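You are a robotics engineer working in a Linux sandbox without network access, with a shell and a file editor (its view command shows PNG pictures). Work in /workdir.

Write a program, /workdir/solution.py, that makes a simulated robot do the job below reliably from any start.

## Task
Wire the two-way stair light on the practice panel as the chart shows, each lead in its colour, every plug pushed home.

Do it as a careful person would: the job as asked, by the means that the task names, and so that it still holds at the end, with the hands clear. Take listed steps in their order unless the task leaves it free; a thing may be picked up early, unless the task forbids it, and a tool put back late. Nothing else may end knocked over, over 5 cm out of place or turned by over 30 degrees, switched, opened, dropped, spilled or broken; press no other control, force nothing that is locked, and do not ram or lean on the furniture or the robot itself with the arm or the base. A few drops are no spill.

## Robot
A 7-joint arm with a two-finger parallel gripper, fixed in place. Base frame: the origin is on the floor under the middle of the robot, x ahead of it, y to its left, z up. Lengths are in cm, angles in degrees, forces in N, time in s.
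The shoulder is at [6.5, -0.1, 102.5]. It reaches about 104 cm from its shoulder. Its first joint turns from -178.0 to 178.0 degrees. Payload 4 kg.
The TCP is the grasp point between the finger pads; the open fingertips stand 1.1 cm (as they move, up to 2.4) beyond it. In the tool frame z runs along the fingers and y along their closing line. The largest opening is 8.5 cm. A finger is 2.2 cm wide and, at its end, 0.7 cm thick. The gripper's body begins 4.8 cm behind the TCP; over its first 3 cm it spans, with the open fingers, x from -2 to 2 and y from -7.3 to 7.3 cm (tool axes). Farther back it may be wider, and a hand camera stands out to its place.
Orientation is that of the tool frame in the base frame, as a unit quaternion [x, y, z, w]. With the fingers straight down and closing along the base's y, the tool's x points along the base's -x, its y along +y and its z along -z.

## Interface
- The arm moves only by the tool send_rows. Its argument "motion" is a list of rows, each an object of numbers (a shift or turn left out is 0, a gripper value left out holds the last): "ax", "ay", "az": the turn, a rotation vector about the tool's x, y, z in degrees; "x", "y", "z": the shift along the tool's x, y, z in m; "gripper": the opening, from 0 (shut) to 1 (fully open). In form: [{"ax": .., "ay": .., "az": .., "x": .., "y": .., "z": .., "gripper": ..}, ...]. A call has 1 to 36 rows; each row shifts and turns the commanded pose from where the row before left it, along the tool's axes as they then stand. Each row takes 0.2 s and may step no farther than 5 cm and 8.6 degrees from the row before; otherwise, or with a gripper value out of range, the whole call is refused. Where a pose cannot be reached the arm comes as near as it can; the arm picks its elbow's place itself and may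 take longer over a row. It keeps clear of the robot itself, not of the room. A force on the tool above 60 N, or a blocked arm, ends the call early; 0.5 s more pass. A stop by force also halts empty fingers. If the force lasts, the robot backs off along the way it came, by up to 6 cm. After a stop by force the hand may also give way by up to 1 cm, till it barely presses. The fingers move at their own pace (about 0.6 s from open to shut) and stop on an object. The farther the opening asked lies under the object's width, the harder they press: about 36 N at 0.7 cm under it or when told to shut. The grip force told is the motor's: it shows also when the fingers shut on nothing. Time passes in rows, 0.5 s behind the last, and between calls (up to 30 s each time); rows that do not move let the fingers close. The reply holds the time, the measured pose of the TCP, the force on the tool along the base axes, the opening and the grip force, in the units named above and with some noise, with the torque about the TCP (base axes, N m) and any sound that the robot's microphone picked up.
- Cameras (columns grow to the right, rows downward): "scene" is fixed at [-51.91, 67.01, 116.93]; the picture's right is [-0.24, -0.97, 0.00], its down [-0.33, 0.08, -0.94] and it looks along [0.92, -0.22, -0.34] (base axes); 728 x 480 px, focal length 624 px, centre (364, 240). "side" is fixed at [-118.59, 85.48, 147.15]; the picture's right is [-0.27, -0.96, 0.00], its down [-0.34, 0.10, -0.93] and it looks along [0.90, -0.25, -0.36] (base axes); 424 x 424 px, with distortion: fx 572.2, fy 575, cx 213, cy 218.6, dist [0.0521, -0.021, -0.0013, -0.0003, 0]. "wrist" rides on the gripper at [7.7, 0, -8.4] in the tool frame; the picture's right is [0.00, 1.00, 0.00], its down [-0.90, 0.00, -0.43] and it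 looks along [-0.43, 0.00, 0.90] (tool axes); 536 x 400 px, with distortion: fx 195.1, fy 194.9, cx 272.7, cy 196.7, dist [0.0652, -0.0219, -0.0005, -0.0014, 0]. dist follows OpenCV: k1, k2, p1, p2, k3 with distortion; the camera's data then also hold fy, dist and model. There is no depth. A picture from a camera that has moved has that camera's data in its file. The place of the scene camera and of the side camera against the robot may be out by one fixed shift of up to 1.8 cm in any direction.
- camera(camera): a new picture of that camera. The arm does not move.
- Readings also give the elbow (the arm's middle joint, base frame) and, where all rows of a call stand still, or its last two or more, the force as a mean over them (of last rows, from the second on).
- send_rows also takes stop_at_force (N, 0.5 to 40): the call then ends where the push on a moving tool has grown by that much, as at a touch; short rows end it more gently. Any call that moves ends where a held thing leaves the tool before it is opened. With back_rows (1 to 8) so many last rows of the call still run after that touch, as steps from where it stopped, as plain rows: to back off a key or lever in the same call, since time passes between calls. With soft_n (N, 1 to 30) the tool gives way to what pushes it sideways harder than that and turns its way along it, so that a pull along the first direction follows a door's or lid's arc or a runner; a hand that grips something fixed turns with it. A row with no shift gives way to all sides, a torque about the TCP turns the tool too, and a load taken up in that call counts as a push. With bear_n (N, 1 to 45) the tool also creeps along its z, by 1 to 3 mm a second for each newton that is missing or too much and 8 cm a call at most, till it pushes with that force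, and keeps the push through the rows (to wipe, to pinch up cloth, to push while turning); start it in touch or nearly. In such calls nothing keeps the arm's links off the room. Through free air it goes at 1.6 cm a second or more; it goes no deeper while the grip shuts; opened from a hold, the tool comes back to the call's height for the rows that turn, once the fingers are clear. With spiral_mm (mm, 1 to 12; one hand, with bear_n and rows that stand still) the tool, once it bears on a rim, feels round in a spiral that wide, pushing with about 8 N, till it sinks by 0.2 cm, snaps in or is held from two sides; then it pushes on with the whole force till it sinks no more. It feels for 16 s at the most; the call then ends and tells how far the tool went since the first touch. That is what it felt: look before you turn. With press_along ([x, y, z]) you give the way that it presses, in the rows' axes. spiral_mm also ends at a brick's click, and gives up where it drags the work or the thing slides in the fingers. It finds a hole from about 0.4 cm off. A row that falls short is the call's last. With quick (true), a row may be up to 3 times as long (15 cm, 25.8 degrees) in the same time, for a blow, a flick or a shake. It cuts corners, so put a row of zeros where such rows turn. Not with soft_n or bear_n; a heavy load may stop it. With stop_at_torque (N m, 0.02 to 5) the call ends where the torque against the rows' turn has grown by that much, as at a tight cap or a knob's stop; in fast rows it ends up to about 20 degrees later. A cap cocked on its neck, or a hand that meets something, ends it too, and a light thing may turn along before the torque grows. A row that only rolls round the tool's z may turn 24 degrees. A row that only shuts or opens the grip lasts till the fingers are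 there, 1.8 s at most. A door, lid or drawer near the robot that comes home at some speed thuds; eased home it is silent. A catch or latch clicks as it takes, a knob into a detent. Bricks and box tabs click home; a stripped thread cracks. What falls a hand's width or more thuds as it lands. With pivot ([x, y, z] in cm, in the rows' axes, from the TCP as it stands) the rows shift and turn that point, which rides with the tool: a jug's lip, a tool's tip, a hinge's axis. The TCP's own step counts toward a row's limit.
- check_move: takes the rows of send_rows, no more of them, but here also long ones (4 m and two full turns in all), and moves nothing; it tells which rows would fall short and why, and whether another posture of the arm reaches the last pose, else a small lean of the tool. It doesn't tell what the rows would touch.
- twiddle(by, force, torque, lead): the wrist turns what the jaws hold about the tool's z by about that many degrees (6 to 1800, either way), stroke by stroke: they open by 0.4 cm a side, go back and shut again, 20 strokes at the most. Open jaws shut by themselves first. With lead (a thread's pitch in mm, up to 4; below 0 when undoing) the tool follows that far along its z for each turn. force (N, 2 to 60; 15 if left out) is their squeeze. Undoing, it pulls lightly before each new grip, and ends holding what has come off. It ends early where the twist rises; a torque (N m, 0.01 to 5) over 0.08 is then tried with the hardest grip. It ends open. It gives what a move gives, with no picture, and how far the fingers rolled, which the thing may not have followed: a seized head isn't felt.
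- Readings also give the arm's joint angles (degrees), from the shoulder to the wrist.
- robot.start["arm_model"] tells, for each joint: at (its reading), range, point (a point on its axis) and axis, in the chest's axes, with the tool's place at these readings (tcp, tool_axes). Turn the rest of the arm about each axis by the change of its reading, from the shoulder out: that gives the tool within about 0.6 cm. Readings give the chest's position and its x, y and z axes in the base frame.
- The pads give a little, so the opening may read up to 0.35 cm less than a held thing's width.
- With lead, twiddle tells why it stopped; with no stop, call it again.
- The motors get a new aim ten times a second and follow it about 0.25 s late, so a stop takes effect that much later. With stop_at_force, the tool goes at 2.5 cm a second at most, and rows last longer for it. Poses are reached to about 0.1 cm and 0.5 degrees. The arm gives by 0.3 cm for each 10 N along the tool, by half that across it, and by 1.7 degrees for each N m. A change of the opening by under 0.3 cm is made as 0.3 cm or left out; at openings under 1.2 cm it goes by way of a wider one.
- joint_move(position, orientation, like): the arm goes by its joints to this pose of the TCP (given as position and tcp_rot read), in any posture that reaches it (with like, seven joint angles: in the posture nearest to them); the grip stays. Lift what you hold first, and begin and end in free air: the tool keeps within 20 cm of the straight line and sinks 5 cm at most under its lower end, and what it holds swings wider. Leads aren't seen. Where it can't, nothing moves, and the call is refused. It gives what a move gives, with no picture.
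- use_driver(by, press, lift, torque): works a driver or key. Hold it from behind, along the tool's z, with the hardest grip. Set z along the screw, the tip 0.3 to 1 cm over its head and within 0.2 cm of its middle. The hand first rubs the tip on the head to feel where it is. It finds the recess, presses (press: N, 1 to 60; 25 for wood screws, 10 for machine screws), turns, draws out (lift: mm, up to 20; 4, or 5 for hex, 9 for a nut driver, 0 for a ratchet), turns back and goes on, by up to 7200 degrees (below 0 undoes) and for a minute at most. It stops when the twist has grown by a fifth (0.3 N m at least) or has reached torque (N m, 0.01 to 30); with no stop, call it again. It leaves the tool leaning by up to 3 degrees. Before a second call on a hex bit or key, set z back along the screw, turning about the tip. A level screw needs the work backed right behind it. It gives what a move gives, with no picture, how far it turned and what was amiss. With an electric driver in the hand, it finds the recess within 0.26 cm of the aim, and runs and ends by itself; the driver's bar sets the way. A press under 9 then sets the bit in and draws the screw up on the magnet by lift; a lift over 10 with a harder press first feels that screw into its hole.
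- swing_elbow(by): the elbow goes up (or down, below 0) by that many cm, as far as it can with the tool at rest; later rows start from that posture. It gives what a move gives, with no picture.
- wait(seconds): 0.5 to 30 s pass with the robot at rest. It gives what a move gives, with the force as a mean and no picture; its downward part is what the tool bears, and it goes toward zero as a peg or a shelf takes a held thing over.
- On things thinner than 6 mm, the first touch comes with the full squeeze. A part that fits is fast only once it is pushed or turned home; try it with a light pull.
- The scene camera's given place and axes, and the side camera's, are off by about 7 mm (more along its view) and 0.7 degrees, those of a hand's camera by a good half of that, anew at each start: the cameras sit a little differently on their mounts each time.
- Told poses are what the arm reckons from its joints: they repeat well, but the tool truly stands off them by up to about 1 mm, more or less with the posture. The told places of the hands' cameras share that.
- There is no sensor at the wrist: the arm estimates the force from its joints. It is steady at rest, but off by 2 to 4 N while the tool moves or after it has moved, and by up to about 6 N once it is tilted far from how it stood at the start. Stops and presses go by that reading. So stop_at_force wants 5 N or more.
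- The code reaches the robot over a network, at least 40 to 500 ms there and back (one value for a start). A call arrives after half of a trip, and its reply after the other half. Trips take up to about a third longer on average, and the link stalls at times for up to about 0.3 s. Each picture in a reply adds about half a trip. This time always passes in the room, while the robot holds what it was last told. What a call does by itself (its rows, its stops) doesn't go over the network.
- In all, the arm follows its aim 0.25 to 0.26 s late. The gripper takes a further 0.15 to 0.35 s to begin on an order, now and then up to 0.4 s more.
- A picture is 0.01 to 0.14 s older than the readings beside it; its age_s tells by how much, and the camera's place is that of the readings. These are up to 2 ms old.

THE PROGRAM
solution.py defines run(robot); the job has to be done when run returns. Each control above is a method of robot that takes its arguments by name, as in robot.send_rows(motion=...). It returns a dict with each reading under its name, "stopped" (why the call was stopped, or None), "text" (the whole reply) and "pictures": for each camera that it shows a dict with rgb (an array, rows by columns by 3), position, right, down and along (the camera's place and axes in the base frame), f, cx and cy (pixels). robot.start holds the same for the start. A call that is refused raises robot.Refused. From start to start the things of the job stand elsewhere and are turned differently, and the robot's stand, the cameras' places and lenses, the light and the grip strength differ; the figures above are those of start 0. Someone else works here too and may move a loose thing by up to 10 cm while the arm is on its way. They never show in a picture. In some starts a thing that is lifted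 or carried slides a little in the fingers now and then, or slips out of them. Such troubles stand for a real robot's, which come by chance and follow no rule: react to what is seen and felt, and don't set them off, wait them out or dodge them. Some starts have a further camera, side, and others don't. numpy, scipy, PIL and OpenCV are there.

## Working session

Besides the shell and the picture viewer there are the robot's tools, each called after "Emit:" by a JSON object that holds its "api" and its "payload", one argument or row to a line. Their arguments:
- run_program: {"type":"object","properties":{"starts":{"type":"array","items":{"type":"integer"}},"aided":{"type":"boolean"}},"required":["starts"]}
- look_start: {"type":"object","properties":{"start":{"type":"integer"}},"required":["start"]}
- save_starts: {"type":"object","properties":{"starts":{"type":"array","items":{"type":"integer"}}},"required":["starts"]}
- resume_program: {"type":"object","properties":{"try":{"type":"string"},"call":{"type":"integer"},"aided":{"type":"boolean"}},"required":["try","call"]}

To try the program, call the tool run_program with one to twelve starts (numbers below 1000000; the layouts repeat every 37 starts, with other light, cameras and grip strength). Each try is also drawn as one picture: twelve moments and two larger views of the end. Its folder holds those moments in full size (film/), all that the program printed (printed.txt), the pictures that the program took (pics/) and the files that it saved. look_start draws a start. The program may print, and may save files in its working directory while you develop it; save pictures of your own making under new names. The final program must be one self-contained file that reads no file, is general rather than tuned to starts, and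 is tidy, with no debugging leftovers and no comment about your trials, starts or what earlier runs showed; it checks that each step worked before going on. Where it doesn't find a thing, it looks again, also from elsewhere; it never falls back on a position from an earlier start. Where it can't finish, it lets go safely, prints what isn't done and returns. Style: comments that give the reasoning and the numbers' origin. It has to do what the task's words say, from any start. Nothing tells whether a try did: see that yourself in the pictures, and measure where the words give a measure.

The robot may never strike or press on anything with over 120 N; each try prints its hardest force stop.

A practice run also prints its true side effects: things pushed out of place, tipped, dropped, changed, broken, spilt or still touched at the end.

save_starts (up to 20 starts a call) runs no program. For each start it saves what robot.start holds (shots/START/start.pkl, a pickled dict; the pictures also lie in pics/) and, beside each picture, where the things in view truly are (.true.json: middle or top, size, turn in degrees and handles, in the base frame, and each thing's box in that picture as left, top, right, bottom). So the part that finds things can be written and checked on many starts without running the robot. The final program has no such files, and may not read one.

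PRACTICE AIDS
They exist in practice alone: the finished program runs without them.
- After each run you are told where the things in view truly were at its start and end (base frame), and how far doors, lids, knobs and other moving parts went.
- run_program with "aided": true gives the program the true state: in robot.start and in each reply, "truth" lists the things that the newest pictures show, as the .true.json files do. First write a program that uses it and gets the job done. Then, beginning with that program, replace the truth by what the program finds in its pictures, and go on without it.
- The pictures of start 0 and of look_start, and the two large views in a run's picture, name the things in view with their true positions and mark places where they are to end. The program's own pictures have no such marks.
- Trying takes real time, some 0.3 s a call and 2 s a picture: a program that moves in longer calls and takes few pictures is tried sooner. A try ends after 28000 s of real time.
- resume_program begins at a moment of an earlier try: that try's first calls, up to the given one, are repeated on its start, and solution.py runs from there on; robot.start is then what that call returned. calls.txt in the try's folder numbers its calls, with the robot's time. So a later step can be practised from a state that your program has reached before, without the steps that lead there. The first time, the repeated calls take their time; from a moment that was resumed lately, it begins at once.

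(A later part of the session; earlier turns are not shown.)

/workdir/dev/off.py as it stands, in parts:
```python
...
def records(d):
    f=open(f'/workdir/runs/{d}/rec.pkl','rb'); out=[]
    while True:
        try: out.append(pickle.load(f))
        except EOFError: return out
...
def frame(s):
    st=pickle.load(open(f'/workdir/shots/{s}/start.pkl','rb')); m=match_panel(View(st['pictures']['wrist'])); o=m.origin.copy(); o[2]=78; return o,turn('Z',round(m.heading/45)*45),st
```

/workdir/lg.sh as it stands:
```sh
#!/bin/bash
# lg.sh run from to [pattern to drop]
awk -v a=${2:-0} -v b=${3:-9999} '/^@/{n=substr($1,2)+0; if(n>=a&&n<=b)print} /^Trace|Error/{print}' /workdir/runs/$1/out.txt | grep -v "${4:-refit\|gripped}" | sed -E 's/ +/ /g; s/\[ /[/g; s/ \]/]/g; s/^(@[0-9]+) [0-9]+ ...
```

Emit:
{"api": "run_program", "payload": {
  "starts": [21,22,6,9,13,0,1,2,3,5,7,26]
}}

```text
start 21: the program ran to its end; ended at 2062 s after 1051 calls; force stops 0; side effects: sw lead yellow4 a on the floor; sw lead yellow4 b on the floor; picture: runs/021_start21/film.png
truly, at the start (base frame, cm): red patch lead middle [40.4, 68.9, 74.3]; red patch plug middle [31.6, 68.9, 74.6], turned -78.0 degrees; red patch plug middle [32.4, 65.0, 74.6], turned -78.0 degrees; red patch lead middle [33.7, 79.7, 74.3]; red patch plug middle [25.4, 76.6, 74.6], turned -57.0 degrees; red patch plug middle [27.6, 73.3, 74.6], turned -57.0 degrees; red patch lead middle [75.0, 18.0, 74.3]; red patch plug middle [70.7, 10.2, 74.6], turned -16.0 degrees; red patch plug middle [74.6, 9.2, 74.6], turned -16.0 degrees; yellow patch lead middle [26.7, 46.3, 74.3]; yellow patch plug middle [33.0, 41.0, 74.6], turned 64.0 degrees; yellow patch plug middle [34.8, 44.6, 74.6],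 turned 64.0 degrees; yellow patch lead middle [49.4, 23.4, 74.3]; yellow patch plug middle [44.5, 30.2, 74.6], turned -130.0 degrees; yellow patch plug middle [41.9, 27.1, 74.6], turned -130.0 degrees; black patch lead middle [31.5, 65.0, 74.5]
truly, at the end (base frame, cm): red patch lead middle [51.8, 53.4, 86.6]; red patch plug middle [47.7, 53.7, 79.2], turned 3.0 degrees; red patch plug middle [52.9, 48.5, 79.2], turned -45.0 degrees; red patch lead middle [55.1, 46.2, 87.0]; red patch plug middle [49.9, 45.5, 79.2], turned -54.0 degrees; red patch plug middle [58.1, 43.3, 79.2], turned -46.0 degrees; red patch lead middle [68.5, 36.3, 82.1]; red patch plug middle [68.6, 32.8, 79.2], turned 50.0 degrees; red patch plug middle [63.4, 38.0, 79.2], turned 44.0 degrees; yellow patch lead middle [58.3, 38.6, 86.5]; yellow patch plug middle [60.4, 35.1, 79.2], turned -2.0 degrees; yellow patch plug middle [55.2, 40.3, 79.2], turned -4.0 degrees; yellow patch lead middle [35.8, 23.7, 0.9]; yellow patch plug middle [32.0, 29.4, 0.7], turned -14.0 degrees; yellow patch plug middle [36.2, 32.8, 0.7], turned 17.0 degrees; black patch lead middle [52.8, 42.2, 82.2]
switch B C to lamp L: a plug is not quite home
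switch A 1 to switch B 1: the arm was stopped: it fell short
switch A 1 to switch B 1: the fingers did not close on the plug alone
switch A 2 to switch B 2: no yellow plug is to be seen
switch A 2 to switch B 2: no yellow plug is to be seen
switch A 2 to switch B 2: no yellow plug is to be seen
switch A 2 to switch B 2: no yellow plug is to be seen
Not wired: switch A 2, switch B 2

start 22: the program ran to its end; ended at 1652 s after 773 calls; force stops 0; side effects: none; picture: runs/021_start22/film.png
truly, at the start (base frame, cm): red patch lead middle [20.1, 60.3, 74.3]; red patch plug middle [12.3, 56.2, 74.6], turned -50.0 degrees; red patch plug middle [14.9, 53.1, 74.6], turned -50.0 degrees; red patch lead middle [16.1, 75.4, 74.3]; red patch plug middle [8.5, 70.9, 74.6], turned -47.0 degrees; red patch plug middle [11.2, 68.0, 74.6], turned -47.0 degrees; red patch lead middle [83.1, 21.6, 74.3]; red patch plug middle [75.4, 17.5, 74.6], turned -48.0 degrees; red patch plug middle [77.4, 14.8, 74.6], turned -53.0 degrees; yellow patch lead middle [24.4, 46.4, 74.3]; yellow patch plug middle [27.7, 40.5, 74.6], turned 37.0 degrees; yellow patch plug middle [30.9, 42.9, 74.6], turned 37.0 degrees; yellow patch lead middle [43.3, 27.4, 74.3]; yellow patch plug middle [37.2, 33.0, 74.6], turned -118.0 degrees; yellow patch plug middle [35.3, 29.5, 74.6], turned -118.0 degrees; black patch lead middle [27.1, 60.5, 74.3]
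truly, at the end (base frame, cm): red patch lead middle [44.5, 51.9, 86.8]; red patch plug middle [45.8, 48.5, 79.2], turned -54.0 degrees; red patch plug middle [40.6, 53.7, 79.2], turned -73.0 degrees; red patch lead middle [45.8, 46.7, 83.6]; red patch plug middle [42.9, 45.5, 79.2], turned -54.0 degrees; red patch plug middle [51.1, 43.3, 79.2], turned -34.0 degrees; red patch lead middle [59.7, 37.0, 87.3]; red patch plug middle [56.3, 38.0, 79.2], turned -16.0 degrees; red patch plug middle [61.5, 32.8, 79.2], turned -71.0 degrees; yellow patch lead middle [48.9, 37.0, 85.4]; yellow patch plug middle [45.1, 37.3, 79.2], turned -85.0 degrees; yellow patch plug middle [50.4, 32.1, 79.2], turned -50.0 degrees; yellow patch lead middle [53.3, 36.9, 81.7]; yellow patch plug middle [48.1, 40.3, 79.2], turned -76.0 degrees; yellow patch plug middle [53.3, 35.1, 79.2], turned -16.0 degrees; black patch lead middle [44.7, 40.7, 83.2]
fuse IN to supply L: something is caught under the plug
switch A 2 to switch B 2: the plug did not snap home
All 14 plugs are home.

start 6: the program ran to its end; ended at 1715 s after 726 calls; force stops 0; side effects: none; picture: runs/021_start6/film.png
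truly, at the start (base frame, cm): red patch lead middle [53.1, 25.0, 74.3]; red patch plug middle [46.3, 30.7, 74.6], turned -117.0 degrees; red patch plug middle [44.5, 27.1, 74.6], turned -117.0 degrees; red patch lead middle [44.8, 39.8, 74.3]; red patch plug middle [36.0, 38.9, 74.6], turned -71.0 degrees; red patch plug middle [37.3, 35.1, 74.6], turned -71.0 degrees; red patch lead middle [51.8, -38.8, 74.3]; red patch plug middle [42.9, -39.1, 74.6], turned -70.0 degrees; red patch plug middle [44.2, -42.9, 74.6], turned -70.0 degrees; yellow patch lead middle [37.3, 9.2, 74.3]; yellow patch plug middle [35.9, 1.0, 74.6], turned 4.0 degrees; yellow patch plug middle [39.9, 1.3, 74.6], turned 4.0 degrees; yellow patch lead middle [43.0, -18.7, 74.3]; yellow patch plug middle [41.2, -10.4, 74.6], turned -145.0 degrees; yellow patch plug middle [37.9, -12.7, 74.6], turned -145.0 degrees; black patch lead middle [61.1, 18.2, 74.3]
truly, at the end (base frame, cm): red patch lead middle [57.9, 4.9, 86.9]; red patch plug middle [56.7, 1.9, 79.2], turned -140.0 degrees; red patch plug middle [56.7, 9.3, 79.2], turned -123.0 degrees; red patch lead middle [54.9, -1.4, 86.8]; red patch plug middle [56.7, -5.5, 79.2], turned -90.0 degrees; red patch plug middle [52.5, 1.9, 79.2], turned -34.0 degrees; red patch lead middle [59.0, -16.1, 86.3]; red patch plug middle [56.7, -20.3, 79.2], turned -60.0 degrees; red patch plug middle [56.7, -12.9, 79.2], turned -70.0 degrees; yellow patch lead middle [49.3, -8.7, 86.4]; yellow patch plug middle [48.3, -12.9, 79.2], turned -79.0 degrees; yellow patch plug middle [48.3, -5.5, 79.2], turned -42.0 degrees; yellow patch lead middle [55.3, -9.3, 86.0]; yellow patch plug middle [52.5, -5.5, 79.2], turned -16.0 degrees; yellow patch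 plug middle [52.5, -12.9, 79.2], turned -58.0 degrees; black patch lead middle [54.9, -5.4, 86.4]
switch A 2 to switch B 2: the plug did not arrive: it fell short
All 14 plugs are home.

start 9: the program ran to its end; ended at 1871 s after 729 calls; force stops 0; side effects: none; picture: runs/021_start9/film.png
truly, at the start (base frame, cm): red patch lead middle [23.3, 54.8, 74.4]; red patch plug middle [19.9, 47.0, 74.7], turned -10.0 degrees; red patch plug middle [22.9, 45.8, 74.6], turned -13.0 degrees; red patch lead middle [17.9, 56.6, 74.6]; red patch plug middle [9.8, 58.2, 74.9], turned 71.0 degrees; red patch plug middle [9.5, 55.9, 74.7], turned 101.0 degrees; red patch lead middle [79.3, 8.9, 74.3]; red patch plug middle [71.3, 5.3, 74.6], turned -54.0 degrees; red patch plug middle [73.2, 2.6, 74.6], turned -57.0 degrees; yellow patch lead middle [27.9, 24.1, 74.3]; yellow patch plug middle [31.3, 16.6, 74.6], turned 39.0 degrees; yellow patch plug middle [34.5, 19.1, 74.6], turned 39.0 degrees; yellow patch lead middle [47.2, 8.2, 74.3]; yellow patch plug middle [41.9, 14.6, 74.6], turned -126.0 degrees; yellow patch plug middle [39.5, 11.4, 74.6], turned -126.0 degrees; black patch lead middle [29.4, 42.4, 74.3]
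truly, at the end (base frame, cm): red patch lead middle [43.7, 38.5, 87.3]; red patch plug middle [40.6, 39.6, 79.2], turned 1.0 degrees; red patch plug middle [45.8, 34.4, 79.2], turned -4.0 degrees; red patch lead middle [48.1, 31.6, 87.2]; red patch plug middle [42.9, 31.4, 79.2], turned -94.0 degrees; red patch plug middle [51.1, 29.1, 79.2], turned -21.0 degrees; red patch lead middle [60.8, 23.7, 86.4]; red patch plug middle [56.3, 23.9, 79.2], turned -81.0 degrees; red patch plug middle [61.5, 18.7, 79.2], turned -15.0 degrees; yellow patch lead middle [51.3, 24.5, 86.4]; yellow patch plug middle [53.3, 20.9, 79.2], turned -30.0 degrees; yellow patch plug middle [48.1, 26.1, 79.2], turned -4.0 degrees; yellow patch lead middle [47.6, 23.6, 85.7]; yellow patch plug middle [45.1, 23.2, 79.2], turned -15.0 degrees; yellow patch plug middle [50.3, 18.0, 79.2], turned -24.0 degrees; black patch lead middle [44.6, 26.3, 83.2]
lamp E to supply E: the pin does not find the hole
All 14 plugs are home.

start 13: the program ran to its end; ended at 1491 s after 732 calls; force stops 0; side effects: none; picture: runs/021_start13/film.png
truly, at the start (base frame, cm): red patch lead middle [26.4, 67.4, 74.3]; red patch plug middle [17.6, 66.7, 74.6], turned -72.0 degrees; red patch plug middle [18.8, 62.9, 74.6], turned -72.0 degrees; red patch lead middle [12.4, 64.0, 74.3]; red patch plug middle [6.3, 57.8, 74.6], turned -34.0 degrees; red patch plug middle [9.6, 55.6, 74.6], turned -34.0 degrees; red patch lead middle [79.6, 20.4, 74.3]; red patch plug middle [70.8, 21.1, 74.6], turned -81.0 degrees; red patch plug middle [71.4, 17.1, 74.6], turned -81.0 degrees; yellow patch lead middle [19.7, 38.1, 74.3]; yellow patch plug middle [25.2, 31.9, 74.6], turned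 55.0 degrees; yellow patch plug middle [27.5, 35.2, 74.6], turned 55.0 degrees; yellow patch lead middle [40.8, 24.9, 74.3]; yellow patch plug middle [34.9, 30.7, 74.6], turned -121.0 degrees; yellow patch plug middle [32.9, 27.3, 74.6], turned -121.0 degrees; black patch lead middle [20.7, 61.6, 74.7]
truly, at the end (base frame, cm): red patch lead middle [40.7, 47.0, 85.3]; red patch plug middle [44.0, 43.3, 79.2], turned -19.0 degrees; red patch plug middle [35.8, 45.5, 79.2], turned -65.0 degrees; red patch lead middle [37.6, 53.3, 86.8]; red patch plug middle [33.5, 53.8, 79.2], turned -41.0 degrees; red patch plug middle [38.8, 48.5, 79.2], turned -55.0 degrees; red patch lead middle [52.4, 37.0, 87.3]; red patch plug middle [49.2, 38.0, 79.2], turned 18.0 degrees; red patch plug middle [54.5, 32.8, 79.2], turned -15.0 degrees; yellow patch lead middle [44.1, 38.6, 86.5]; yellow patch plug middle [46.2, 35.1, 79.2], turned -2.0 degrees; yellow patch plug middle [41.0, 40.3, 79.2], turned 5.0 degrees; yellow patch lead middle [41.8, 36.3, 86.7]; yellow patch plug middle [38.1, 37.3, 79.2], turned -77.0 degrees; yellow patch plug middle [43.3, 32.1, 79.2], turned -5.0 degrees; black patch lead middle [37.7, 40.5, 82.6]
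lamp E to supply E: the pin does not find the hole
All 14 plugs are home.

start 0: the program ran to its end; ended at 1464 s after 692 calls; force stops 0; side effects: none; picture: runs/021_start0/film.png
truly, at the start (base frame, cm): red patch lead middle [15.4, 66.3, 74.3]; red patch plug middle [9.6, 59.7, 74.6], turned -28.0 degrees; red patch plug middle [13.1, 57.8, 74.6], turned -28.0 degrees; red patch lead middle [18.3, 78.5, 74.3]; red patch plug middle [9.5, 78.6, 74.6], turned -78.0 degrees; red patch plug middle [10.4, 74.7, 74.6], turned -78.0 degrees; red patch lead middle [74.5, 22.3, 74.3]; red patch plug middle [66.0, 19.7, 74.6], turned -60.0 degrees; red patch plug middle [68.0, 16.3, 74.6], turned -60.0 degrees; yellow patch lead middle [16.4, 48.6, 74.3]; yellow patch plug middle [23.5, 44.2, 74.6], turned 72.0 degrees; yellow patch plug middle [24.7, 48.0, 74.6], turned 72.0 degrees; yellow patch lead middle [35.9, 30.6, 74.3]; yellow patch plug middle [32.7, 38.2, 74.6], turned -143.0 degrees; yellow patch plug middle [29.5, 35.8, 74.6], turned -143.0 degrees; black patch lead middle [30.9, 68.4, 74.3]
truly, at the end (base frame, cm): red patch lead middle [41.5, 55.6, 87.2]; red patch plug middle [37.1, 57.3, 79.2], turned -85.0 degrees; red patch plug middle [42.3, 52.0, 79.2], turned -54.0 degrees; red patch lead middle [44.3, 50.2, 85.8]; red patch plug middle [47.5, 46.8, 79.2], turned -40.0 degrees; red patch plug middle [39.3, 49.1, 79.2], turned -54.0 degrees; red patch lead middle [56.3, 40.6, 87.3]; red patch plug middle [52.8, 41.6, 79.2], turned -33.0 degrees; red patch plug middle [58.0, 36.3, 79.2], turned -16.0 degrees; yellow patch lead middle [46.5, 42.0, 86.2]; yellow patch plug middle [49.8, 38.6, 79.2], turned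 -80.0 degrees; yellow patch plug middle [44.6, 43.8, 79.2], turned 5.0 degrees; yellow patch lead middle [45.8, 39.4, 86.7]; yellow patch plug middle [41.6, 40.9, 79.2], turned -86.0 degrees; yellow patch plug middle [46.8, 35.6, 79.2], turned -11.0 degrees; black patch lead middle [41.0, 44.0, 82.9]
All 14 plugs are home.

start 1: the program ran to its end; ended at 1473 s after 696 calls; force stops 0; side effects: none; picture: runs/021_start1/film.png
truly, at the start (base frame, cm): red patch lead middle [39.2, 62.4, 74.3]; red patch plug middle [33.5, 55.7, 74.6], turned -27.0 degrees; red patch plug middle [37.1, 53.9, 74.6], turned -27.0 degrees; red patch lead middle [27.2, 62.8, 74.3]; red patch plug middle [19.7, 58.1, 74.6], turned -44.0 degrees; red patch plug middle [22.6, 55.3, 74.6], turned -44.0 degrees; red patch lead middle [80.4, 5.4, 74.3]; red patch plug middle [72.7, 1.1, 74.6], turned -48.0 degrees; red patch plug middle [75.3, -1.8, 74.6], turned -48.0 degrees; yellow patch lead middle [42.1, 34.3, 74.3]; yellow patch plug middle [46.2, 27.1, 74.6], turned 44.0 degrees; yellow patch plug middle [49.1, 29.9, 74.6], turned 44.0 degrees; yellow patch lead middle [64.4, 12.6, 74.3]; yellow patch plug middle [57.9, 17.8, 74.6], turned -115.0 degrees; yellow patch plug middle [56.2, 14.2, 74.6], turned -115.0 degrees; black patch lead middle [47.6, 51.0, 74.3]
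truly, at the end (base frame, cm): red patch lead middle [58.9, 44.8, 87.4]; red patch plug middle [54.7, 46.7, 79.2], turned -85.0 degrees; red patch plug middle [60.0, 41.4, 79.2], turned -42.0 degrees; red patch lead middle [61.9, 39.4, 86.1]; red patch plug middle [65.2, 36.2, 79.2], turned -23.0 degrees; red patch plug middle [57.0, 38.5, 79.2], turned -44.0 degrees; red patch lead middle [71.8, 30.7, 81.4]; red patch plug middle [75.7, 25.7, 79.2], turned -42.0 degrees; red patch plug middle [70.4, 31.0, 79.2], turned -123.0 degrees; yellow patch lead middle [64.7, 29.8, 84.9]; yellow patch plug middle [59.3, 30.3, 79.2], turned -36.0 degrees; yellow patch plug middle [64.5, 25.0, 79.2], turned -46.0 degrees; yellow patch lead middle [66.3, 32.4, 85.7]; yellow patch plug middle [67.4, 28.0, 79.2], turned -45.0 degrees; yellow patch plug middle [62.2, 33.2, 79.2], turned -42.0 degrees; black patch lead middle [60.0, 34.5, 83.4]
All 14 plugs are home.

start 2: the program ran to its end; ended at 1752 s after 873 calls; force stops 0; side effects: none; picture: runs/021_start2/film.png
truly, at the start (base frame, cm): red patch lead middle [36.8, 62.8, 74.3]; red patch plug middle [28.6, 59.4, 74.6], turned -55.0 degrees; red patch plug middle [30.9, 56.2, 74.6], turned -55.0 degrees; red patch lead middle [41.6, 71.0, 74.3]; red patch plug middle [32.9, 69.6, 74.6], turned -68.0 degrees; red patch plug middle [34.4, 65.9, 74.6], turned -68.0 degrees; red patch lead middle [83.4, 5.9, 74.3]; red patch plug middle [75.4, 2.3, 74.6], turned -53.0 degrees; red patch plug middle [77.8, -0.8, 74.6], turned -53.0 degrees; yellow patch lead middle [36.9, 35.6, 74.3]; yellow patch plug middle [39.5, 27.7, 74.6], turned 32.0 degrees; yellow patch plug middle [42.8, 29.8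, 74.6], turned 32.0 degrees; yellow patch lead middle [52.7, 11.5, 74.3]; yellow patch plug middle [51.2, 19.7, 74.6], turned -156.0 degrees; yellow patch plug middle [47.6, 18.1, 74.6], turned -156.0 degrees; black patch lead middle [36.4, 51.1, 74.3]
truly, at the end (base frame, cm): red patch lead middle [51.4, 46.0, 87.1]; red patch plug middle [47.7, 46.7, 79.2], turned -28.0 degrees; red patch plug middle [52.9, 41.4, 79.2], turned -23.0 degrees; red patch lead middle [54.7, 39.6, 86.0]; red patch plug middle [58.1, 36.2, 79.2], turned -43.0 degrees; red patch plug middle [49.9, 38.5, 79.2], turned -24.0 degrees; red patch lead middle [68.5, 30.5, 86.0]; red patch plug middle [63.4, 31.0, 79.2], turned -35.0 degrees; red patch plug middle [68.6, 25.7, 79.2], turned -44.0 degrees; yellow patch lead middle [56.7, 29.6, 84.8]; yellow patch plug middle [57.4, 25.0, 79.2], turned -36.0 degrees; yellow patch plug middle [52.2, 30.3, 79.2], turned -24.0 degrees; yellow patch lead middle [59.0, 32.1, 86.6]; yellow patch plug middle [55.2, 33.2, 79.2], turned -13.0 degrees; yellow patch plug middle [60.4, 28.0, 79.2], turned -43.0 degrees; black patch lead middle [53.5, 34.5, 82.8]
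switch A 1 to switch B 1: the plug did not arrive: stopped in row 3: the held thing left the tool; the commanded pose is now the measured one
supply N to lamp N: the plug did not snap home
supply N to lamp N: the fingers did not close on the plug alone
All 14 plugs are home.

start 3: the program ran to its end; ended at 1372 s after 637 calls; force stops 0; side effects: none; picture: runs/021_start3/film.png
truly, at the start (base frame, cm): red patch lead middle [29.8, 60.6, 74.3]; red patch plug middle [22.4, 55.7, 74.6], turned -43.0 degrees; red patch plug middle [25.3, 53.0, 74.6], turned -43.0 degrees; red patch lead middle [14.3, 69.0, 74.3]; red patch plug middle [10.6, 60.9, 74.6], turned -11.0 degrees; red patch plug middle [14.5, 60.1, 74.6], turned -11.0 degrees; red patch lead middle [69.9, 3.0, 74.3]; red patch plug middle [61.5, 0.1, 74.6], turned -58.0 degrees; red patch plug middle [63.7, -3.3, 74.6], turned -58.0 degrees; yellow patch lead middle [24.4, 35.9, 74.3]; yellow patch plug middle [29.2, 29.4, 74.6], turned 59.0 degrees; yellow patch plug middle [31.2, 32.8, 74.6], turned 59.0 degrees; yellow patch lead middle [49.0, 12.6, 74.3]; yellow patch plug middle [45.3, 20.1, 74.6], turned -140.0 degrees; yellow patch plug middle [42.3, 17.5, 74.6], turned -140.0 degrees; black patch lead middle [29.2, 49.8, 74.3]
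truly, at the end (base frame, cm): red patch lead middle [44.7, 44.6, 87.4]; red patch plug middle [40.6, 46.7, 79.2], turned -85.0 degrees; red patch plug middle [45.8, 41.4, 79.2], turned -68.0 degrees; red patch lead middle [47.5, 39.1, 86.4]; red patch plug middle [51.1, 36.2, 79.2], turned -67.0 degrees; red patch plug middle [42.9, 38.5, 79.2], turned -5.0 degrees; red patch lead middle [60.9, 30.0, 86.9]; red patch plug middle [56.3, 31.0, 79.2], turned -36.0 degrees; red patch plug middle [61.5, 25.8, 79.2], turned -45.0 degrees; yellow patch lead middle [50.7, 28.8, 84.2]; yellow patch plug middle [50.4, 25.0, 79.2], turned 19.0 degrees; yellow patch plug middle [45.1, 30.2, 79.2], turned -6.0 degrees; yellow patch lead middle [52.1, 32.3, 86.5]; yellow patch plug middle [48.1, 33.2, 79.2], turned -13.0 degrees; yellow patch plug middle [53.3, 28.0, 79.2], turned -24.0 degrees; black patch lead middle [46.3, 34.6, 83.3]
All 14 plugs are home.

start 5: the program ran to its end; ended at 1476 s after 703 calls; force stops 0; side effects: none; picture: runs/021_start5/film.png
truly, at the start (base frame, cm): red patch lead middle [25.0, 62.1, 74.3]; red patch plug middle [16.2, 60.9, 74.6], turned -69.0 degrees; red patch plug middle [17.7, 57.2, 74.6], turned -69.0 degrees; red patch lead middle [22.9, 82.1, 74.3]; red patch plug middle [17.0, 75.5, 74.6], turned -29.0 degrees; red patch plug middle [20.5, 73.6, 74.6], turned -29.0 degrees; red patch lead middle [73.9, 21.2, 74.3]; red patch plug middle [66.5, 16.4, 74.6], turned -44.0 degrees; red patch plug middle [69.4, 13.6, 74.6], turned -44.0 degrees; yellow patch lead middle [24.9, 43.7, 74.3]; yellow patch plug middle [28.6, 36.2, 74.6], turned 40.0 degrees; yellow patch plug middle [31.6, 38.8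, 74.6], turned 40.0 degrees; yellow patch lead middle [51.2, 15.2, 74.3]; yellow patch plug middle [48.2, 22.9, 74.6], turned -145.0 degrees; yellow patch plug middle [44.9, 20.7, 74.6], turned -145.0 degrees; black patch lead middle [35.2, 64.8, 74.3]
truly, at the end (base frame, cm): red patch lead middle [44.9, 53.4, 86.6]; red patch plug middle [40.6, 53.7, 79.2], turned -28.0 degrees; red patch plug middle [45.8, 48.5, 79.2], turned -53.0 degrees; red patch lead middle [47.1, 45.1, 86.8]; red patch plug middle [51.0, 43.3, 79.2], turned -42.0 degrees; red patch plug middle [42.9, 45.5, 79.2], turned -6.0 degrees; red patch lead middle [59.8, 36.7, 86.7]; red patch plug middle [61.5, 32.8, 79.2], turned -50.0 degrees; red patch plug middle [56.3, 38.0, 79.2], turned -15.0 degrees; yellow patch lead middle [44.9, 35.0, 82.5]; yellow patch plug middle [50.4, 32.1, 79.2], turned -25.0 degrees; yellow patch plug middle [45.1, 37.3, 79.2], turned -4.0 degrees; yellow patch lead middle [52.3, 38.8, 86.0]; yellow patch plug middle [53.3, 35.1, 79.2], turned -95.0 degrees; yellow patch plug middle [48.1, 40.3, 79.2], turned -77.0 degrees; black patch lead middle [49.6, 41.7, 87.3]
All 14 plugs are home.

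start 7: the program ran to its end; ended at 1793 s after 844 calls; force stops 0; side effects: none; picture: runs/021_start7/film.png
truly, at the start (base frame, cm): red patch lead middle [5.6, 59.1, 74.3]; red patch plug middle [-0.3, 52.5, 74.6], turned -29.0 degrees; red patch plug middle [3.2, 50.6, 74.6], turned -29.0 degrees; red patch lead middle [17.1, 71.1, 74.3]; red patch plug middle [8.3, 71.8, 74.6], turned -81.0 degrees; red patch plug middle [8.9, 67.8, 74.6], turned -81.0 degrees; red patch lead middle [75.3, 17.5, 74.3]; red patch plug middle [66.5, 17.9, 74.6], turned -79.0 degrees; red patch plug middle [67.2, 14.0, 74.6], turned -79.0 degrees; yellow patch lead middle [19.0, 36.0, 74.3]; yellow patch plug middle [22.3, 28.4, 74.6], turned 37.0 degrees; yellow patch plug middle [25.5, 30.8, 74.6], turned 37.0 degrees; yellow patch lead middle [35.3, 17.8, 74.3]; yellow patch plug middle [30.9, 24.9, 74.6], turned -134.0 degrees; yellow patch plug middle [28.2, 22.0, 74.6], turned -134.0 degrees; black patch lead middle [22.0, 64.6, 74.3]
truly, at the end (base frame, cm): red patch lead middle [33.8, 47.8, 87.0]; red patch plug middle [35.2, 45.0, 79.2], turned -75.0 degrees; red patch plug middle [30.0, 50.2, 79.2], turned -72.0 degrees; red patch lead middle [37.1, 43.6, 85.0]; red patch plug middle [40.5, 39.7, 79.2], turned -40.0 degrees; red patch plug middle [32.3, 42.0, 79.2], turned -73.0 degrees; red patch lead middle [49.1, 33.6, 87.2]; red patch plug middle [50.9, 29.3, 79.2], turned -15.0 degrees; red patch plug middle [45.7, 34.5, 79.2], turned 94.0 degrees; yellow patch lead middle [42.0, 34.2, 85.6]; yellow patch plug middle [42.7, 31.5, 79.2], turned -20.0 degrees; yellow patch plug middle [37.5, 36.8, 79.2], turned 15.0 degrees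; yellow patch lead middle [38.0, 32.3, 86.1]; yellow patch plug middle [39.7, 28.6, 79.2], turned -19.0 degrees; yellow patch plug middle [34.5, 33.8, 79.2], turned -75.0 degrees; black patch lead middle [39.8, 38.3, 87.0]
switch A 2 to switch B 2: the pin does not find the hole
switch A 2 to switch B 2: the plug did not arrive: it fell short
All 14 plugs are home.

start 26: the program ran to its end; ended at 1491 s after 759 calls; force stops 0; side effects: none; picture: runs/021_start26/film.png
truly, at the start (base frame, cm): red patch lead middle [22.5, 63.5, 74.3]; red patch plug middle [15.4, 58.3, 74.6], turned -41.0 degrees; red patch plug middle [18.4, 55.6, 74.6], turned -41.0 degrees; red patch lead middle [13.4, 74.7, 74.3]; red patch plug middle [8.9, 67.1, 74.6], turned -18.0 degrees; red patch plug middle [12.7, 65.9, 74.6], turned -18.0 degrees; red patch lead middle [71.8, 10.9, 74.4]; red patch plug middle [65.2, 5.1, 74.6], turned -34.0 degrees; red patch plug middle [70.4, 1.7, 74.7], turned -18.0 degrees; yellow patch lead middle [19.3, 40.3, 74.3]; yellow patch plug middle [21.7, 32.3, 74.6], turned 31.0 degrees; yellow patch plug middle [25.2, 34.4, 74.6], turned 31.0 degrees; yellow patch lead middle [46.1, 11.1, 74.3]; yellow patch plug middle [41.2, 18.1, 74.6], turned -121.0 degrees; yellow patch plug middle [39.2, 14.6, 74.6], turned -121.0 degrees; black patch lead middle [20.1, 51.3, 74.3]
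truly, at the end (base frame, cm): red patch lead middle [38.1, 45.0, 87.0]; red patch plug middle [33.5, 46.7, 79.2], turned -94.0 degrees; red patch plug middle [38.8, 41.4, 79.2], turned -65.0 degrees; red patch lead middle [40.5, 39.7, 84.2]; red patch plug middle [44.0, 36.2, 79.2], turned -89.0 degrees; red patch plug middle [35.8, 38.5, 79.2], turned -78.0 degrees; red patch lead middle [53.5, 29.0, 87.2]; red patch plug middle [49.2, 31.0, 79.2], turned -93.0 degrees; red patch plug middle [54.5, 25.7, 79.2], turned -66.0 degrees; yellow patch lead middle [42.8, 29.5, 86.0]; yellow patch plug middle [38.1, 30.3, 79.2], turned -103.0 degrees; yellow patch plug middle [43.3, 25.0, 79.2], turned 26.0 degrees; yellow patch lead middle [44.9, 32.1, 86.4]; yellow patch plug middle [41.0, 33.2, 79.2], turned -56.0 degrees; yellow patch plug middle [46.3, 28.0, 79.2], turned 64.0 degrees; black patch lead middle [37.8, 33.7, 83.7]
fuse IN to supply L: the plug did not arrive: it fell short
All 14 plugs are home.
```

```bash
cd /workdir; grep -n "thud\|pop" runs/021_start21/out.txt | grep "  #" | sed -E 's/q \[[^]]*\]//' | cut -c1-160; W=230 bash lg.sh 021_start21 330 520 "refit\|pushed\|lowered\|gaps\|spiral\|height" | head -50
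```

```text
315:  #250 send_ 12  t 482.5 p [68.68, 31.25, 83.56] F [-2.0, 0.9, -0.1] w 1.33  heard: pop 
542:  #424 send_ 4  t 875.3 p [46.68, 28.21, 83.22] F [-0.5, -0.1, 0.3] w 2.81  heard: thud 
@358 found [switch A C] [-5.92 -7 -1] [r[-5.1 -9.2 -2][-0.4 -0.64 -0.66] q0.99]
@358 plan c4.5 r[-5.1 -9.2 -2][-0.4 -0.64 -0.66] q0.99 a64 d1.1 m0 pick[83 26 21] -> switch A C [0 2.7 4.8] [90 0 64] n5
@364 gripped 1.33 [0.06 -0.07 0.08]
@395 inspected 6
@408 found [switch A 1 | switch B 1] [-0.31 -14.69 -3.33] [y[-17.4 -11.4 -3.3][0.94 0.33 0] q0.88 | y[-16.1 -15.2 -3.3][0.94 0.34 0] q0.88 | y[-0.4 -14.7 -3.3][-1 -0.08 0] q0.86 | y[0 -18.7 -3.3][-1 -0.08 0] q0.87]
@408 plan c10.0 y[-0.4 -14.7 -3.3][-1 -0.08 0] q0.86 a72 d0.5 m0 pick[4 0 -18] -> switch A 1 [-0.7 -2 4.5] [70 0 72] n7
@415 gripped 1.28 [0 -0.04 -0.04]
@424 trouble the arm was stopped: it fell short
@436 found [switch A 1 | switch B 1] [0.62 -14.63 -0] [y[-17.4 -11.4 -3.3][0.94 0.33 0] q0.87 | y[-16.1 -15.2 -3.3][0.94 0.33 0] q0.86]
@450 found [switch A 1 | switch B 1] [-17.37 -11.41 -3.33] [y[-17.4 -11.4 -3.3][0.94 0.33 0] q0.87 | y[-16.1 -15.1 -3.3][0.94 0.33 0] q0.86]
@450 plan c8.7 y[-17.4 -11.4 -3.3][0.94 0.33 0] q0.87 a64 d0.5 m0 pick[-161 0 -26] -> switch A 1 [1.4 -1.6 4.8] [130 0 64] n7
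@462 gripped 1.28 [-0.03 0.01 0.02]
@485 found [switch B 1] [0 -7 -1] [y[-3.4 -8 -0.8][-0.37 0.56 0.74] q0.95]
@485 plan c6.7 y[-3.4 -8 -0.8][-0.37 0.56 0.74] q0.95 a120 d0.5 m0 pick[-85 23 -24] -> None [-5.8 -13.5 -0.9] [15 0 60] n4
@491 gripped 0.00 [-0.09 -0.33 0.09]
@493 trouble the fingers did not close on the plug alone
@506 found [switch B 1] [-4.21 -9.63 0] [y[-2.4 -9.1 -1.8][0.51 -0.58 -0.64] q0.95]
@506 plan c4.0 y[-2.4 -9.1 -1.8][0.51 -0.58 -0.64] q0.95 a64 d0.8 m0 pick[96 -35 25] -> switch B 1 [7.4 -1.8 4.8] [90 0 64] n5
@513 gripped 1.39 [-0.02 -0.03 0.03]
```

View /workdir/runs/021_start21/film.png

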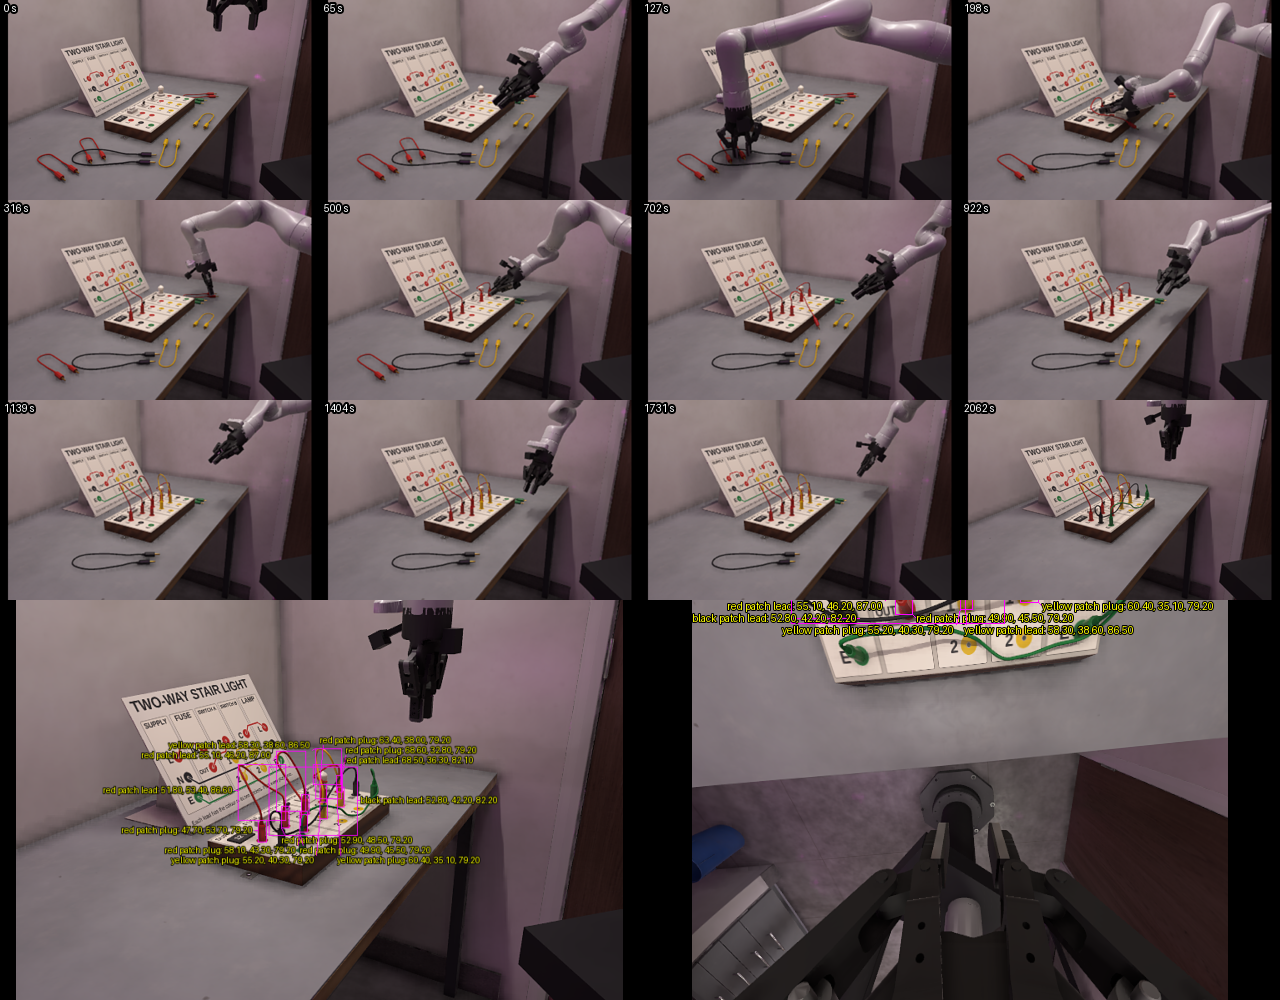

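```bash
cd /workdir; awk '/^@408.*plan/{f=1} f{print} /^@424/{exit}' runs/021_start21/out.txt | cut -c1-200; for s in 6 7 26; do echo == $s; grep -B7 "fell short" runs/021_start$s/out.txt | cut -c1-190; done
```

```text
@408 852s plan c10.0 y[ -0.4 -14.7  -3.3][-1.   -0.08  0.  ] q0.86 a72 d0.5 m0 pick[  4.   0. -18.] -> switch A 1 [-0.7 -2.   4.5] [70.  0. 72.] n7
  #409 swing 0  t 832.0 p [42.52, 14.52, 87.49] F [-2.5, -1.5, 0.0] w 2.81 q [-44, 41, -48, 124, -31, 28, 116] 
  #410 check every row is in reach
  #411 send_ 26  t 838.6 p [46.73, 28.14, 82.95] F [-1.4, 0.7, 0.2] w 2.81 q [27, 44, 5, 87, -23, 60, -51] 
  #412 camera {'camera': 'wrist'} real 861
@412 861s refit [ 0.01 -0.   -0.  ] 0.24
  #413 send_ 2  t 840.1 p [45.55, 29.17, 78.28] F [-0.6, -0.4, 0.2] w 2.81 q [28, 48, 4, 90, -24, 53, -49] 
  #414 send_ 4 {'stop_at_force': 10} t 841.6 p [45.23, 29.48, 76.84] F [-1.7, 1.0, 1.3] w 2.81 q [28, 49, 3, 91, -25, 50, -48] 
  #415 send_ 1  t 842.9 p [45.17, 29.45, 76.77] F [-0.5, 0.9, 1.4] w 1.28 q [28, 49, 3, 91, -25, 50, -48] 
@415 864s gripped 1.28 [-0.   -0.04 -0.04]
  #416 send_ 36  t 850.8 p [51.29, 37.65, 85.36] F [-3.2, -2.1, 1.8] w 1.28 q [86, 59, 48, 130, -6, -49, -44] 
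  #417 send_ 3  t 852.1 p [53.19, 39.35, 82.43] F [-3.1, -1.1, 3.1] w 1.28 q [86, 72, 46, 126, -18, -57, -47] 
  #418 send_ 11 {'stop_at_force': 8} t 854.4 p [53.19, 39.28, 81.92] F [-2.5, -0.1, 5.0] w 1.28 q [86, 73, 46, 126, -19, -58, -47] stopped in row 8: the force on the tool changed by as much as was ask
@418 883s lowered -0.13 [-1.7  -1.84  5.  ]
  #419 send_ 10 {'bear_n': 10} t 861.5 p [53.41, 39.45, 81.42] F [-3.7, -0.4, 3.2] w 1.28 q [86, 75, 45, 125, -22, -60, -47] the tool went since the first touch: [0.2, 0.1, -0.5] stopped in row 10: it
@419 893s spiral [ 0.14  0.3  -0.31] stopped in row 10: it sank and bears again, or is held from two sides; the commanded pose is now the measured one
  #420 send_ 2  t 862.6 p [53.42, 39.5, 81.54] F [-10.2, -4.5, -13.4] w 1.28 q [85, 72, 45, 125, -18, -56, -46] 
  #421 send_ 36  t 870.6 p [46.06, 29.29, 83.22] F [-1.1, -0.3, 1.2] w 1.28 q [30, 42, 5, 90, -23, 56, -52] 
  #422 send_ 2  t 871.8 p [45.19, 29.49, 77.05] F [-1.3, 0.8, 1.6] w 1.28 q [28, 48, 3, 91, -25, 50, -49] 
  #423 send_ 1  t 873.1 p [45.2, 29.51, 77.15] F [-1.1, 0.5, 1.6] w 2.81 q [28, 48, 3, 91, -25, 50, -49] 
  #424 send_ 4  t 875.3 p [46.68, 28.21, 83.22] F [-0.5, -0.1, 0.3] w 2.81 q [27, 43, 5, 88, -23, 60, -50] heard: thud 
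@424 915s trouble the arm was stopped: it fell short
== 6
  #493 send_ 4 {'stop_at_force': 10} t 1189.8 p [42.57, -0.22, 77.92] F [1.0, -1.1, -0.9] w 2.77 q [-123, -50, -126, 129, -45, 13, 35] 
  #494 send_ 1  t 1191.2 p [42.67, -0.21, 77.93] F [1.1, -1.0, -0.4] w 1.32 q [-123, -50, -126, 129, -45, 14, 35] 
@494 1036s gripped 1.32 [-0.04  0.14  0.  ]
  #495 send_ 20  t 1196.4 p [47.08, -13.5, 84.77] F [1.1, -0.9, -2.5] w 1.32 q [-175, -76, -85, 125, -95, 117, 146] 
  #496 send_ 16  t 1200.4 p [42.56, -0.26, 78.24] F [0.4, -1.1, -0.3] w 1.32 q [-112, -102, -69, 129, -85, 84, 70] 
  #497 send_ 1  t 1201.9 p [42.59, -0.24, 78.29] F [0.5, -0.9, -0.2] w 2.8 q [-112, -102, -69, 129, -85, 84, 70] 
  #498 send_ 4  t 1203.7 p [41.12, 2.6, 84.01] F [1.0, -1.2, -1.2] w 2.8 q [-108, -95, -62, 127, -74, 86, 68] 
@498 1059s trouble the plug did not arrive: it fell short
== 7
  #649 send_ 4 {'stop_at_force': 10} t 1369.6 p [38.5, 22.65, 77.8] F [-1.2, -1.6, 0.3] w 2.79 q [-12, 50, -21, 119, -51, 35, 83] 
  #650 send_ 1  t 1370.9 p [38.51, 22.65, 77.82] F [-1.8, -1.5, -0.1] w 1.28 q [-12, 50, -21, 119, -51, 35, 83] 
@650 1307s gripped 1.28 [ 0.    0.01 -0.05]
  #651 send_ 22  t 1379.2 p [32.91, 33.57, 84.89] F [-0.5, -3.1, -0.2] w 1.28 q [114, 42, 51, 131, 63, 9, -133] 
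  #652 send_ 20  t 1384.0 p [38.6, 22.7, 78.13] F [-1.2, 0.0, 0.2] w 1.28 q [-36, 71, -63, 118, 35, 27, 2] 
  #653 send_ 1  t 1385.3 p [38.6, 22.7, 78.14] F [-1.1, -0.1, 0.2] w 2.79 q [-36, 71, -63, 118, 35, 27, 2] 
  #654 send_ 4  t 1386.7 p [39.75, 18.3, 82.86] F [-3.2, -1.1, -0.3] w 2.79 q [-44, 68, -70, 115, 30, 38, 6] 
@654 1339s trouble the plug did not arrive: it fell short
== 26
  #110 send_ 4 {'stop_at_force': 10} t 179.1 p [28.11, 32.06, 77.51] F [-0.2, -1.0, 0.1] w 2.76 q [163, -63, 126, 131, 45, 6, -9] 
  #111 send_ 1  t 180.2 p [28.12, 32.05, 77.52] F [-0.3, -0.9, 0.3] w 1.32 q [163, -63, 126, 131, 45, 6, -9] 
@111 235s gripped 1.32 [ 0.03  0.05 -0.01]
  #112 send_ 26  t 184.2 p [31.01, 36.33, 87.89] F [-1.1, -0.7, -0.4] w 1.32 q [175, -51, 96, 124, 75, 49, -88] 
  #113 send_ 13  t 187.4 p [28.07, 32.07, 77.76] F [-0.1, -0.9, 0.5] w 1.32 q [154, -87, 100, 132, 88, 38, -49] 
  #114 send_ 1  t 188.5 p [28.07, 32.06, 77.78] F [-0.1, -0.9, 0.5] w 2.76 q [154, -87, 100, 132, 88, 38, -49] 
  #115 send_ 4  t 189.9 p [29.64, 28.0, 82.61] F [-0.9, -0.2, 0.3] w 2.8 q [146, -83, 92, 131, 72, 44, -37] 
@115 250s trouble the plug did not arrive: it fell short
```

```bash
cd /workdir/dev; cat > chk.py <<'EOF'
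from off import *
R=records('021_start21')
print({(n,tuple(r.get('pictures') or ())) for n,k,r in R})
for i in (416,417,418,419,420): print(i,R[i][2]['text'][:330].replace('\n',' | '))
EOF
python chk.py; cd ..; for s in 9 13 7; do echo == $s; W=200 bash lg.sh 021_start$s | grep -B14 "not find" | grep "plan\|lowered\|spiral\|lever\|not find" | cut -c1-150 | sed 's/stopped in row 10: it sank.*/HELD/'; done
python - <<'EOF'
import re,glob
n=w=0
for f in glob.glob('/workdir/runs/021_*/out.txt'):
    prev=''
    for l in open(f):
        if 'gripped' in l:
            q=eval(re.search(r'q (\[.*?\])',prev).group(1)); n+=1; w+= q[1]<0 or abs(q[2])>110 or abs(q[4])>150
        prev=l
print(n,w)
EOF
```

```text
{('camera', ('wrist',)), ('check_move', ()), ('swing_elbow', ()), ('send_rows', ()), ('start', ('scene', 'wrist', 'side')), ('joint_move', ())}
416 t: 850.8 | position: [51.29, 37.65, 85.36] | tcp_rot: [0.829, 0.185, 0.516, -0.114] | contact_force: [-3.2, -2.1, 1.8] | moment: [0.1, -0.22, 0.15] | grip_width: 1.28 | grip_force: 32.7 | joint angles: [85.5, 58.9, 47.6, 130.3, -6.1, -49.1, -44.1] | elbow: [9.6, 36.1, 123.8] | joints allow a turn about the tool's z of: [300.0, -320.0] | chest posit
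417 t: 852.1 | position: [53.19, 39.35, 82.43] | tcp_rot: [0.791, 0.175, 0.573, -0.125] | contact_force: [-3.1, -1.1, 3.1] | moment: [-0.08, 0.19, -0.14] | grip_width: 1.28 | grip_force: 32.7 | joint angles: [86.4, 72.2, 46.5, 125.8, -18.0, -57.4, -47.2] | elbow: [9.2, 40.09, 114.9] | joints allow a turn about the tool's z of: [280.0, -310.0] | chest p
418 t: 854.4 | position: [53.19, 39.28, 81.92] | tcp_rot: [0.789, 0.174, 0.575, -0.127] | contact_force: [-2.5, -0.1, 5.0] | moment: [-0.34, 0.43, -0.2] | grip_width: 1.28 | grip_force: 32.6 | joint angles: [86.2, 73.3, 45.9, 125.6, -18.9, -58.2, -47.4] | elbow: [9.41, 40.29, 114.19] | joints allow a turn about the tool's z of: [280.0, -310.0] | chest 
419 t: 861.5 | position: [53.41, 39.45, 81.42] | tcp_rot: [0.782, 0.169, 0.586, -0.13] | contact_force: [-3.7, -0.4, 3.2] | mean force: [-5.5, -1.77, 9.48] | moment: [-0.11, 0.12, -0.05] | grip_width: 1.28 | grip_force: 33.1 | joint angles: [86.1, 75.3, 45.0, 124.6, -22.0, -59.9, -47.2] | elbow: [9.5, 40.69, 112.7] | joints allow a turn about the tool'
420 t: 862.6 | position: [53.42, 39.5, 81.54] | tcp_rot: [0.797, 0.177, 0.565, -0.12] | contact_force: [-10.2, -4.5, -13.4] | moment: [0.16, -0.09, -0.11] | grip_width: 1.28 | grip_force: 32.4 | joint angles: [85.4, 71.8, 45.4, 124.7, -17.6, -56.0, -45.8] | elbow: [9.89, 39.91, 115.2] | joints allow a turn about the tool's z of: [280.0, -310.0] | chest
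== 9
@651 plan c6.3 g[16.7 -11.8 -3.3][-0.2 -0.98 0] q0.88 a72 d0.5 m0 pick[78 0 -18] -> supply E [-16.4 -5.6 4.5] [40 0 72] n5
@665 lowered -0.86 [2.47 0.07 -1]
@666 spiral [-0.02 0.08 0.86] None
@667 lowered -0.85 [2.47 0.07 -1.1]
@668 spiral [-0.02 0.08 0.85] None
@669 lowered -0.86 [2.47 -0.07 -0.9]
@670 spiral [-0.02 0.08 0.85] None
@671 lowered -0.85 [2.55 0.14 -1]
@672 spiral [-0.02 0.08 0.85] None
@673 lowered -0.86 [2.47 0.21 -1]
@674 spiral [-0.02 0.08 0.85] None
@677 trouble the pin does not find the hole
== 13
@629 plan c5.3 g[22.5 -7.4 -3.3][0.33 -0.94 0] q0.83 a90 d0.5 m0 pick[109 0 -0] -> None [25.9 -6.8 -1.2] [105 0 0] n4
@655 plan c7.5 g[26.2 -7 -3.3][0.6 -0.8 0] q0.80 a64 d0.5 m0 pick[127 0 -26] -> supply E [-15.5 -6.2 4.8] [70 0 64] n6
@663 lowered -0.94 [-0.78 -3.18 2.1]
@664 spiral [-0.21 0.12 0.43] HELD
@665 lowered -0.40 [0.71 -1.98 3.4]
@666 spiral [0.04 0.02 -0.2] HELD
@668 lowered 0.14 [-1.49 -2.76 4.4]
@669 spiral [0.04 0.03 -0.35] HELD
@671 lowered -0.74 [-1.91 -1.91 4.2]
@672 spiral [-0.91 -0.42 0.44] None
@673 lowered -0.34 [-1.13 -2.4 1.8]
@674 spiral [-0.49 0.9 0.29] None
@677 trouble the pin does not find the hole
== 7
@536 plan c8.5 y[3.7 -13 -3.3][-1 -0.01 0] q0.85 a72 d0.5 m0 pick[1 0 -18] -> switch A 2 [-1.6 -5.6 4.5] [40 0 72] n7
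@544 lowered -0.37 [1.42 -2.54 0.6]
@545 spiral [0.04 -0.02 0.25] None
@547 lowered -0.56 [0.43 -1.41 0.4]
@548 spiral [0.53 0.41 0.57] None
@549 lowered -0.56 [0.35 -1.34 0.4]
@550 spiral [0.52 0.41 0.56] None
@551 lowered -0.57 [0.5 -1.34 0.4]
@552 spiral [0.52 0.41 0.56] None
@553 lowered -0.57 [0.28 -1.27 0.4]
@554 spiral [0.52 0.41 0.57] None
@558 trouble the pin does not find the hole
212 7
```

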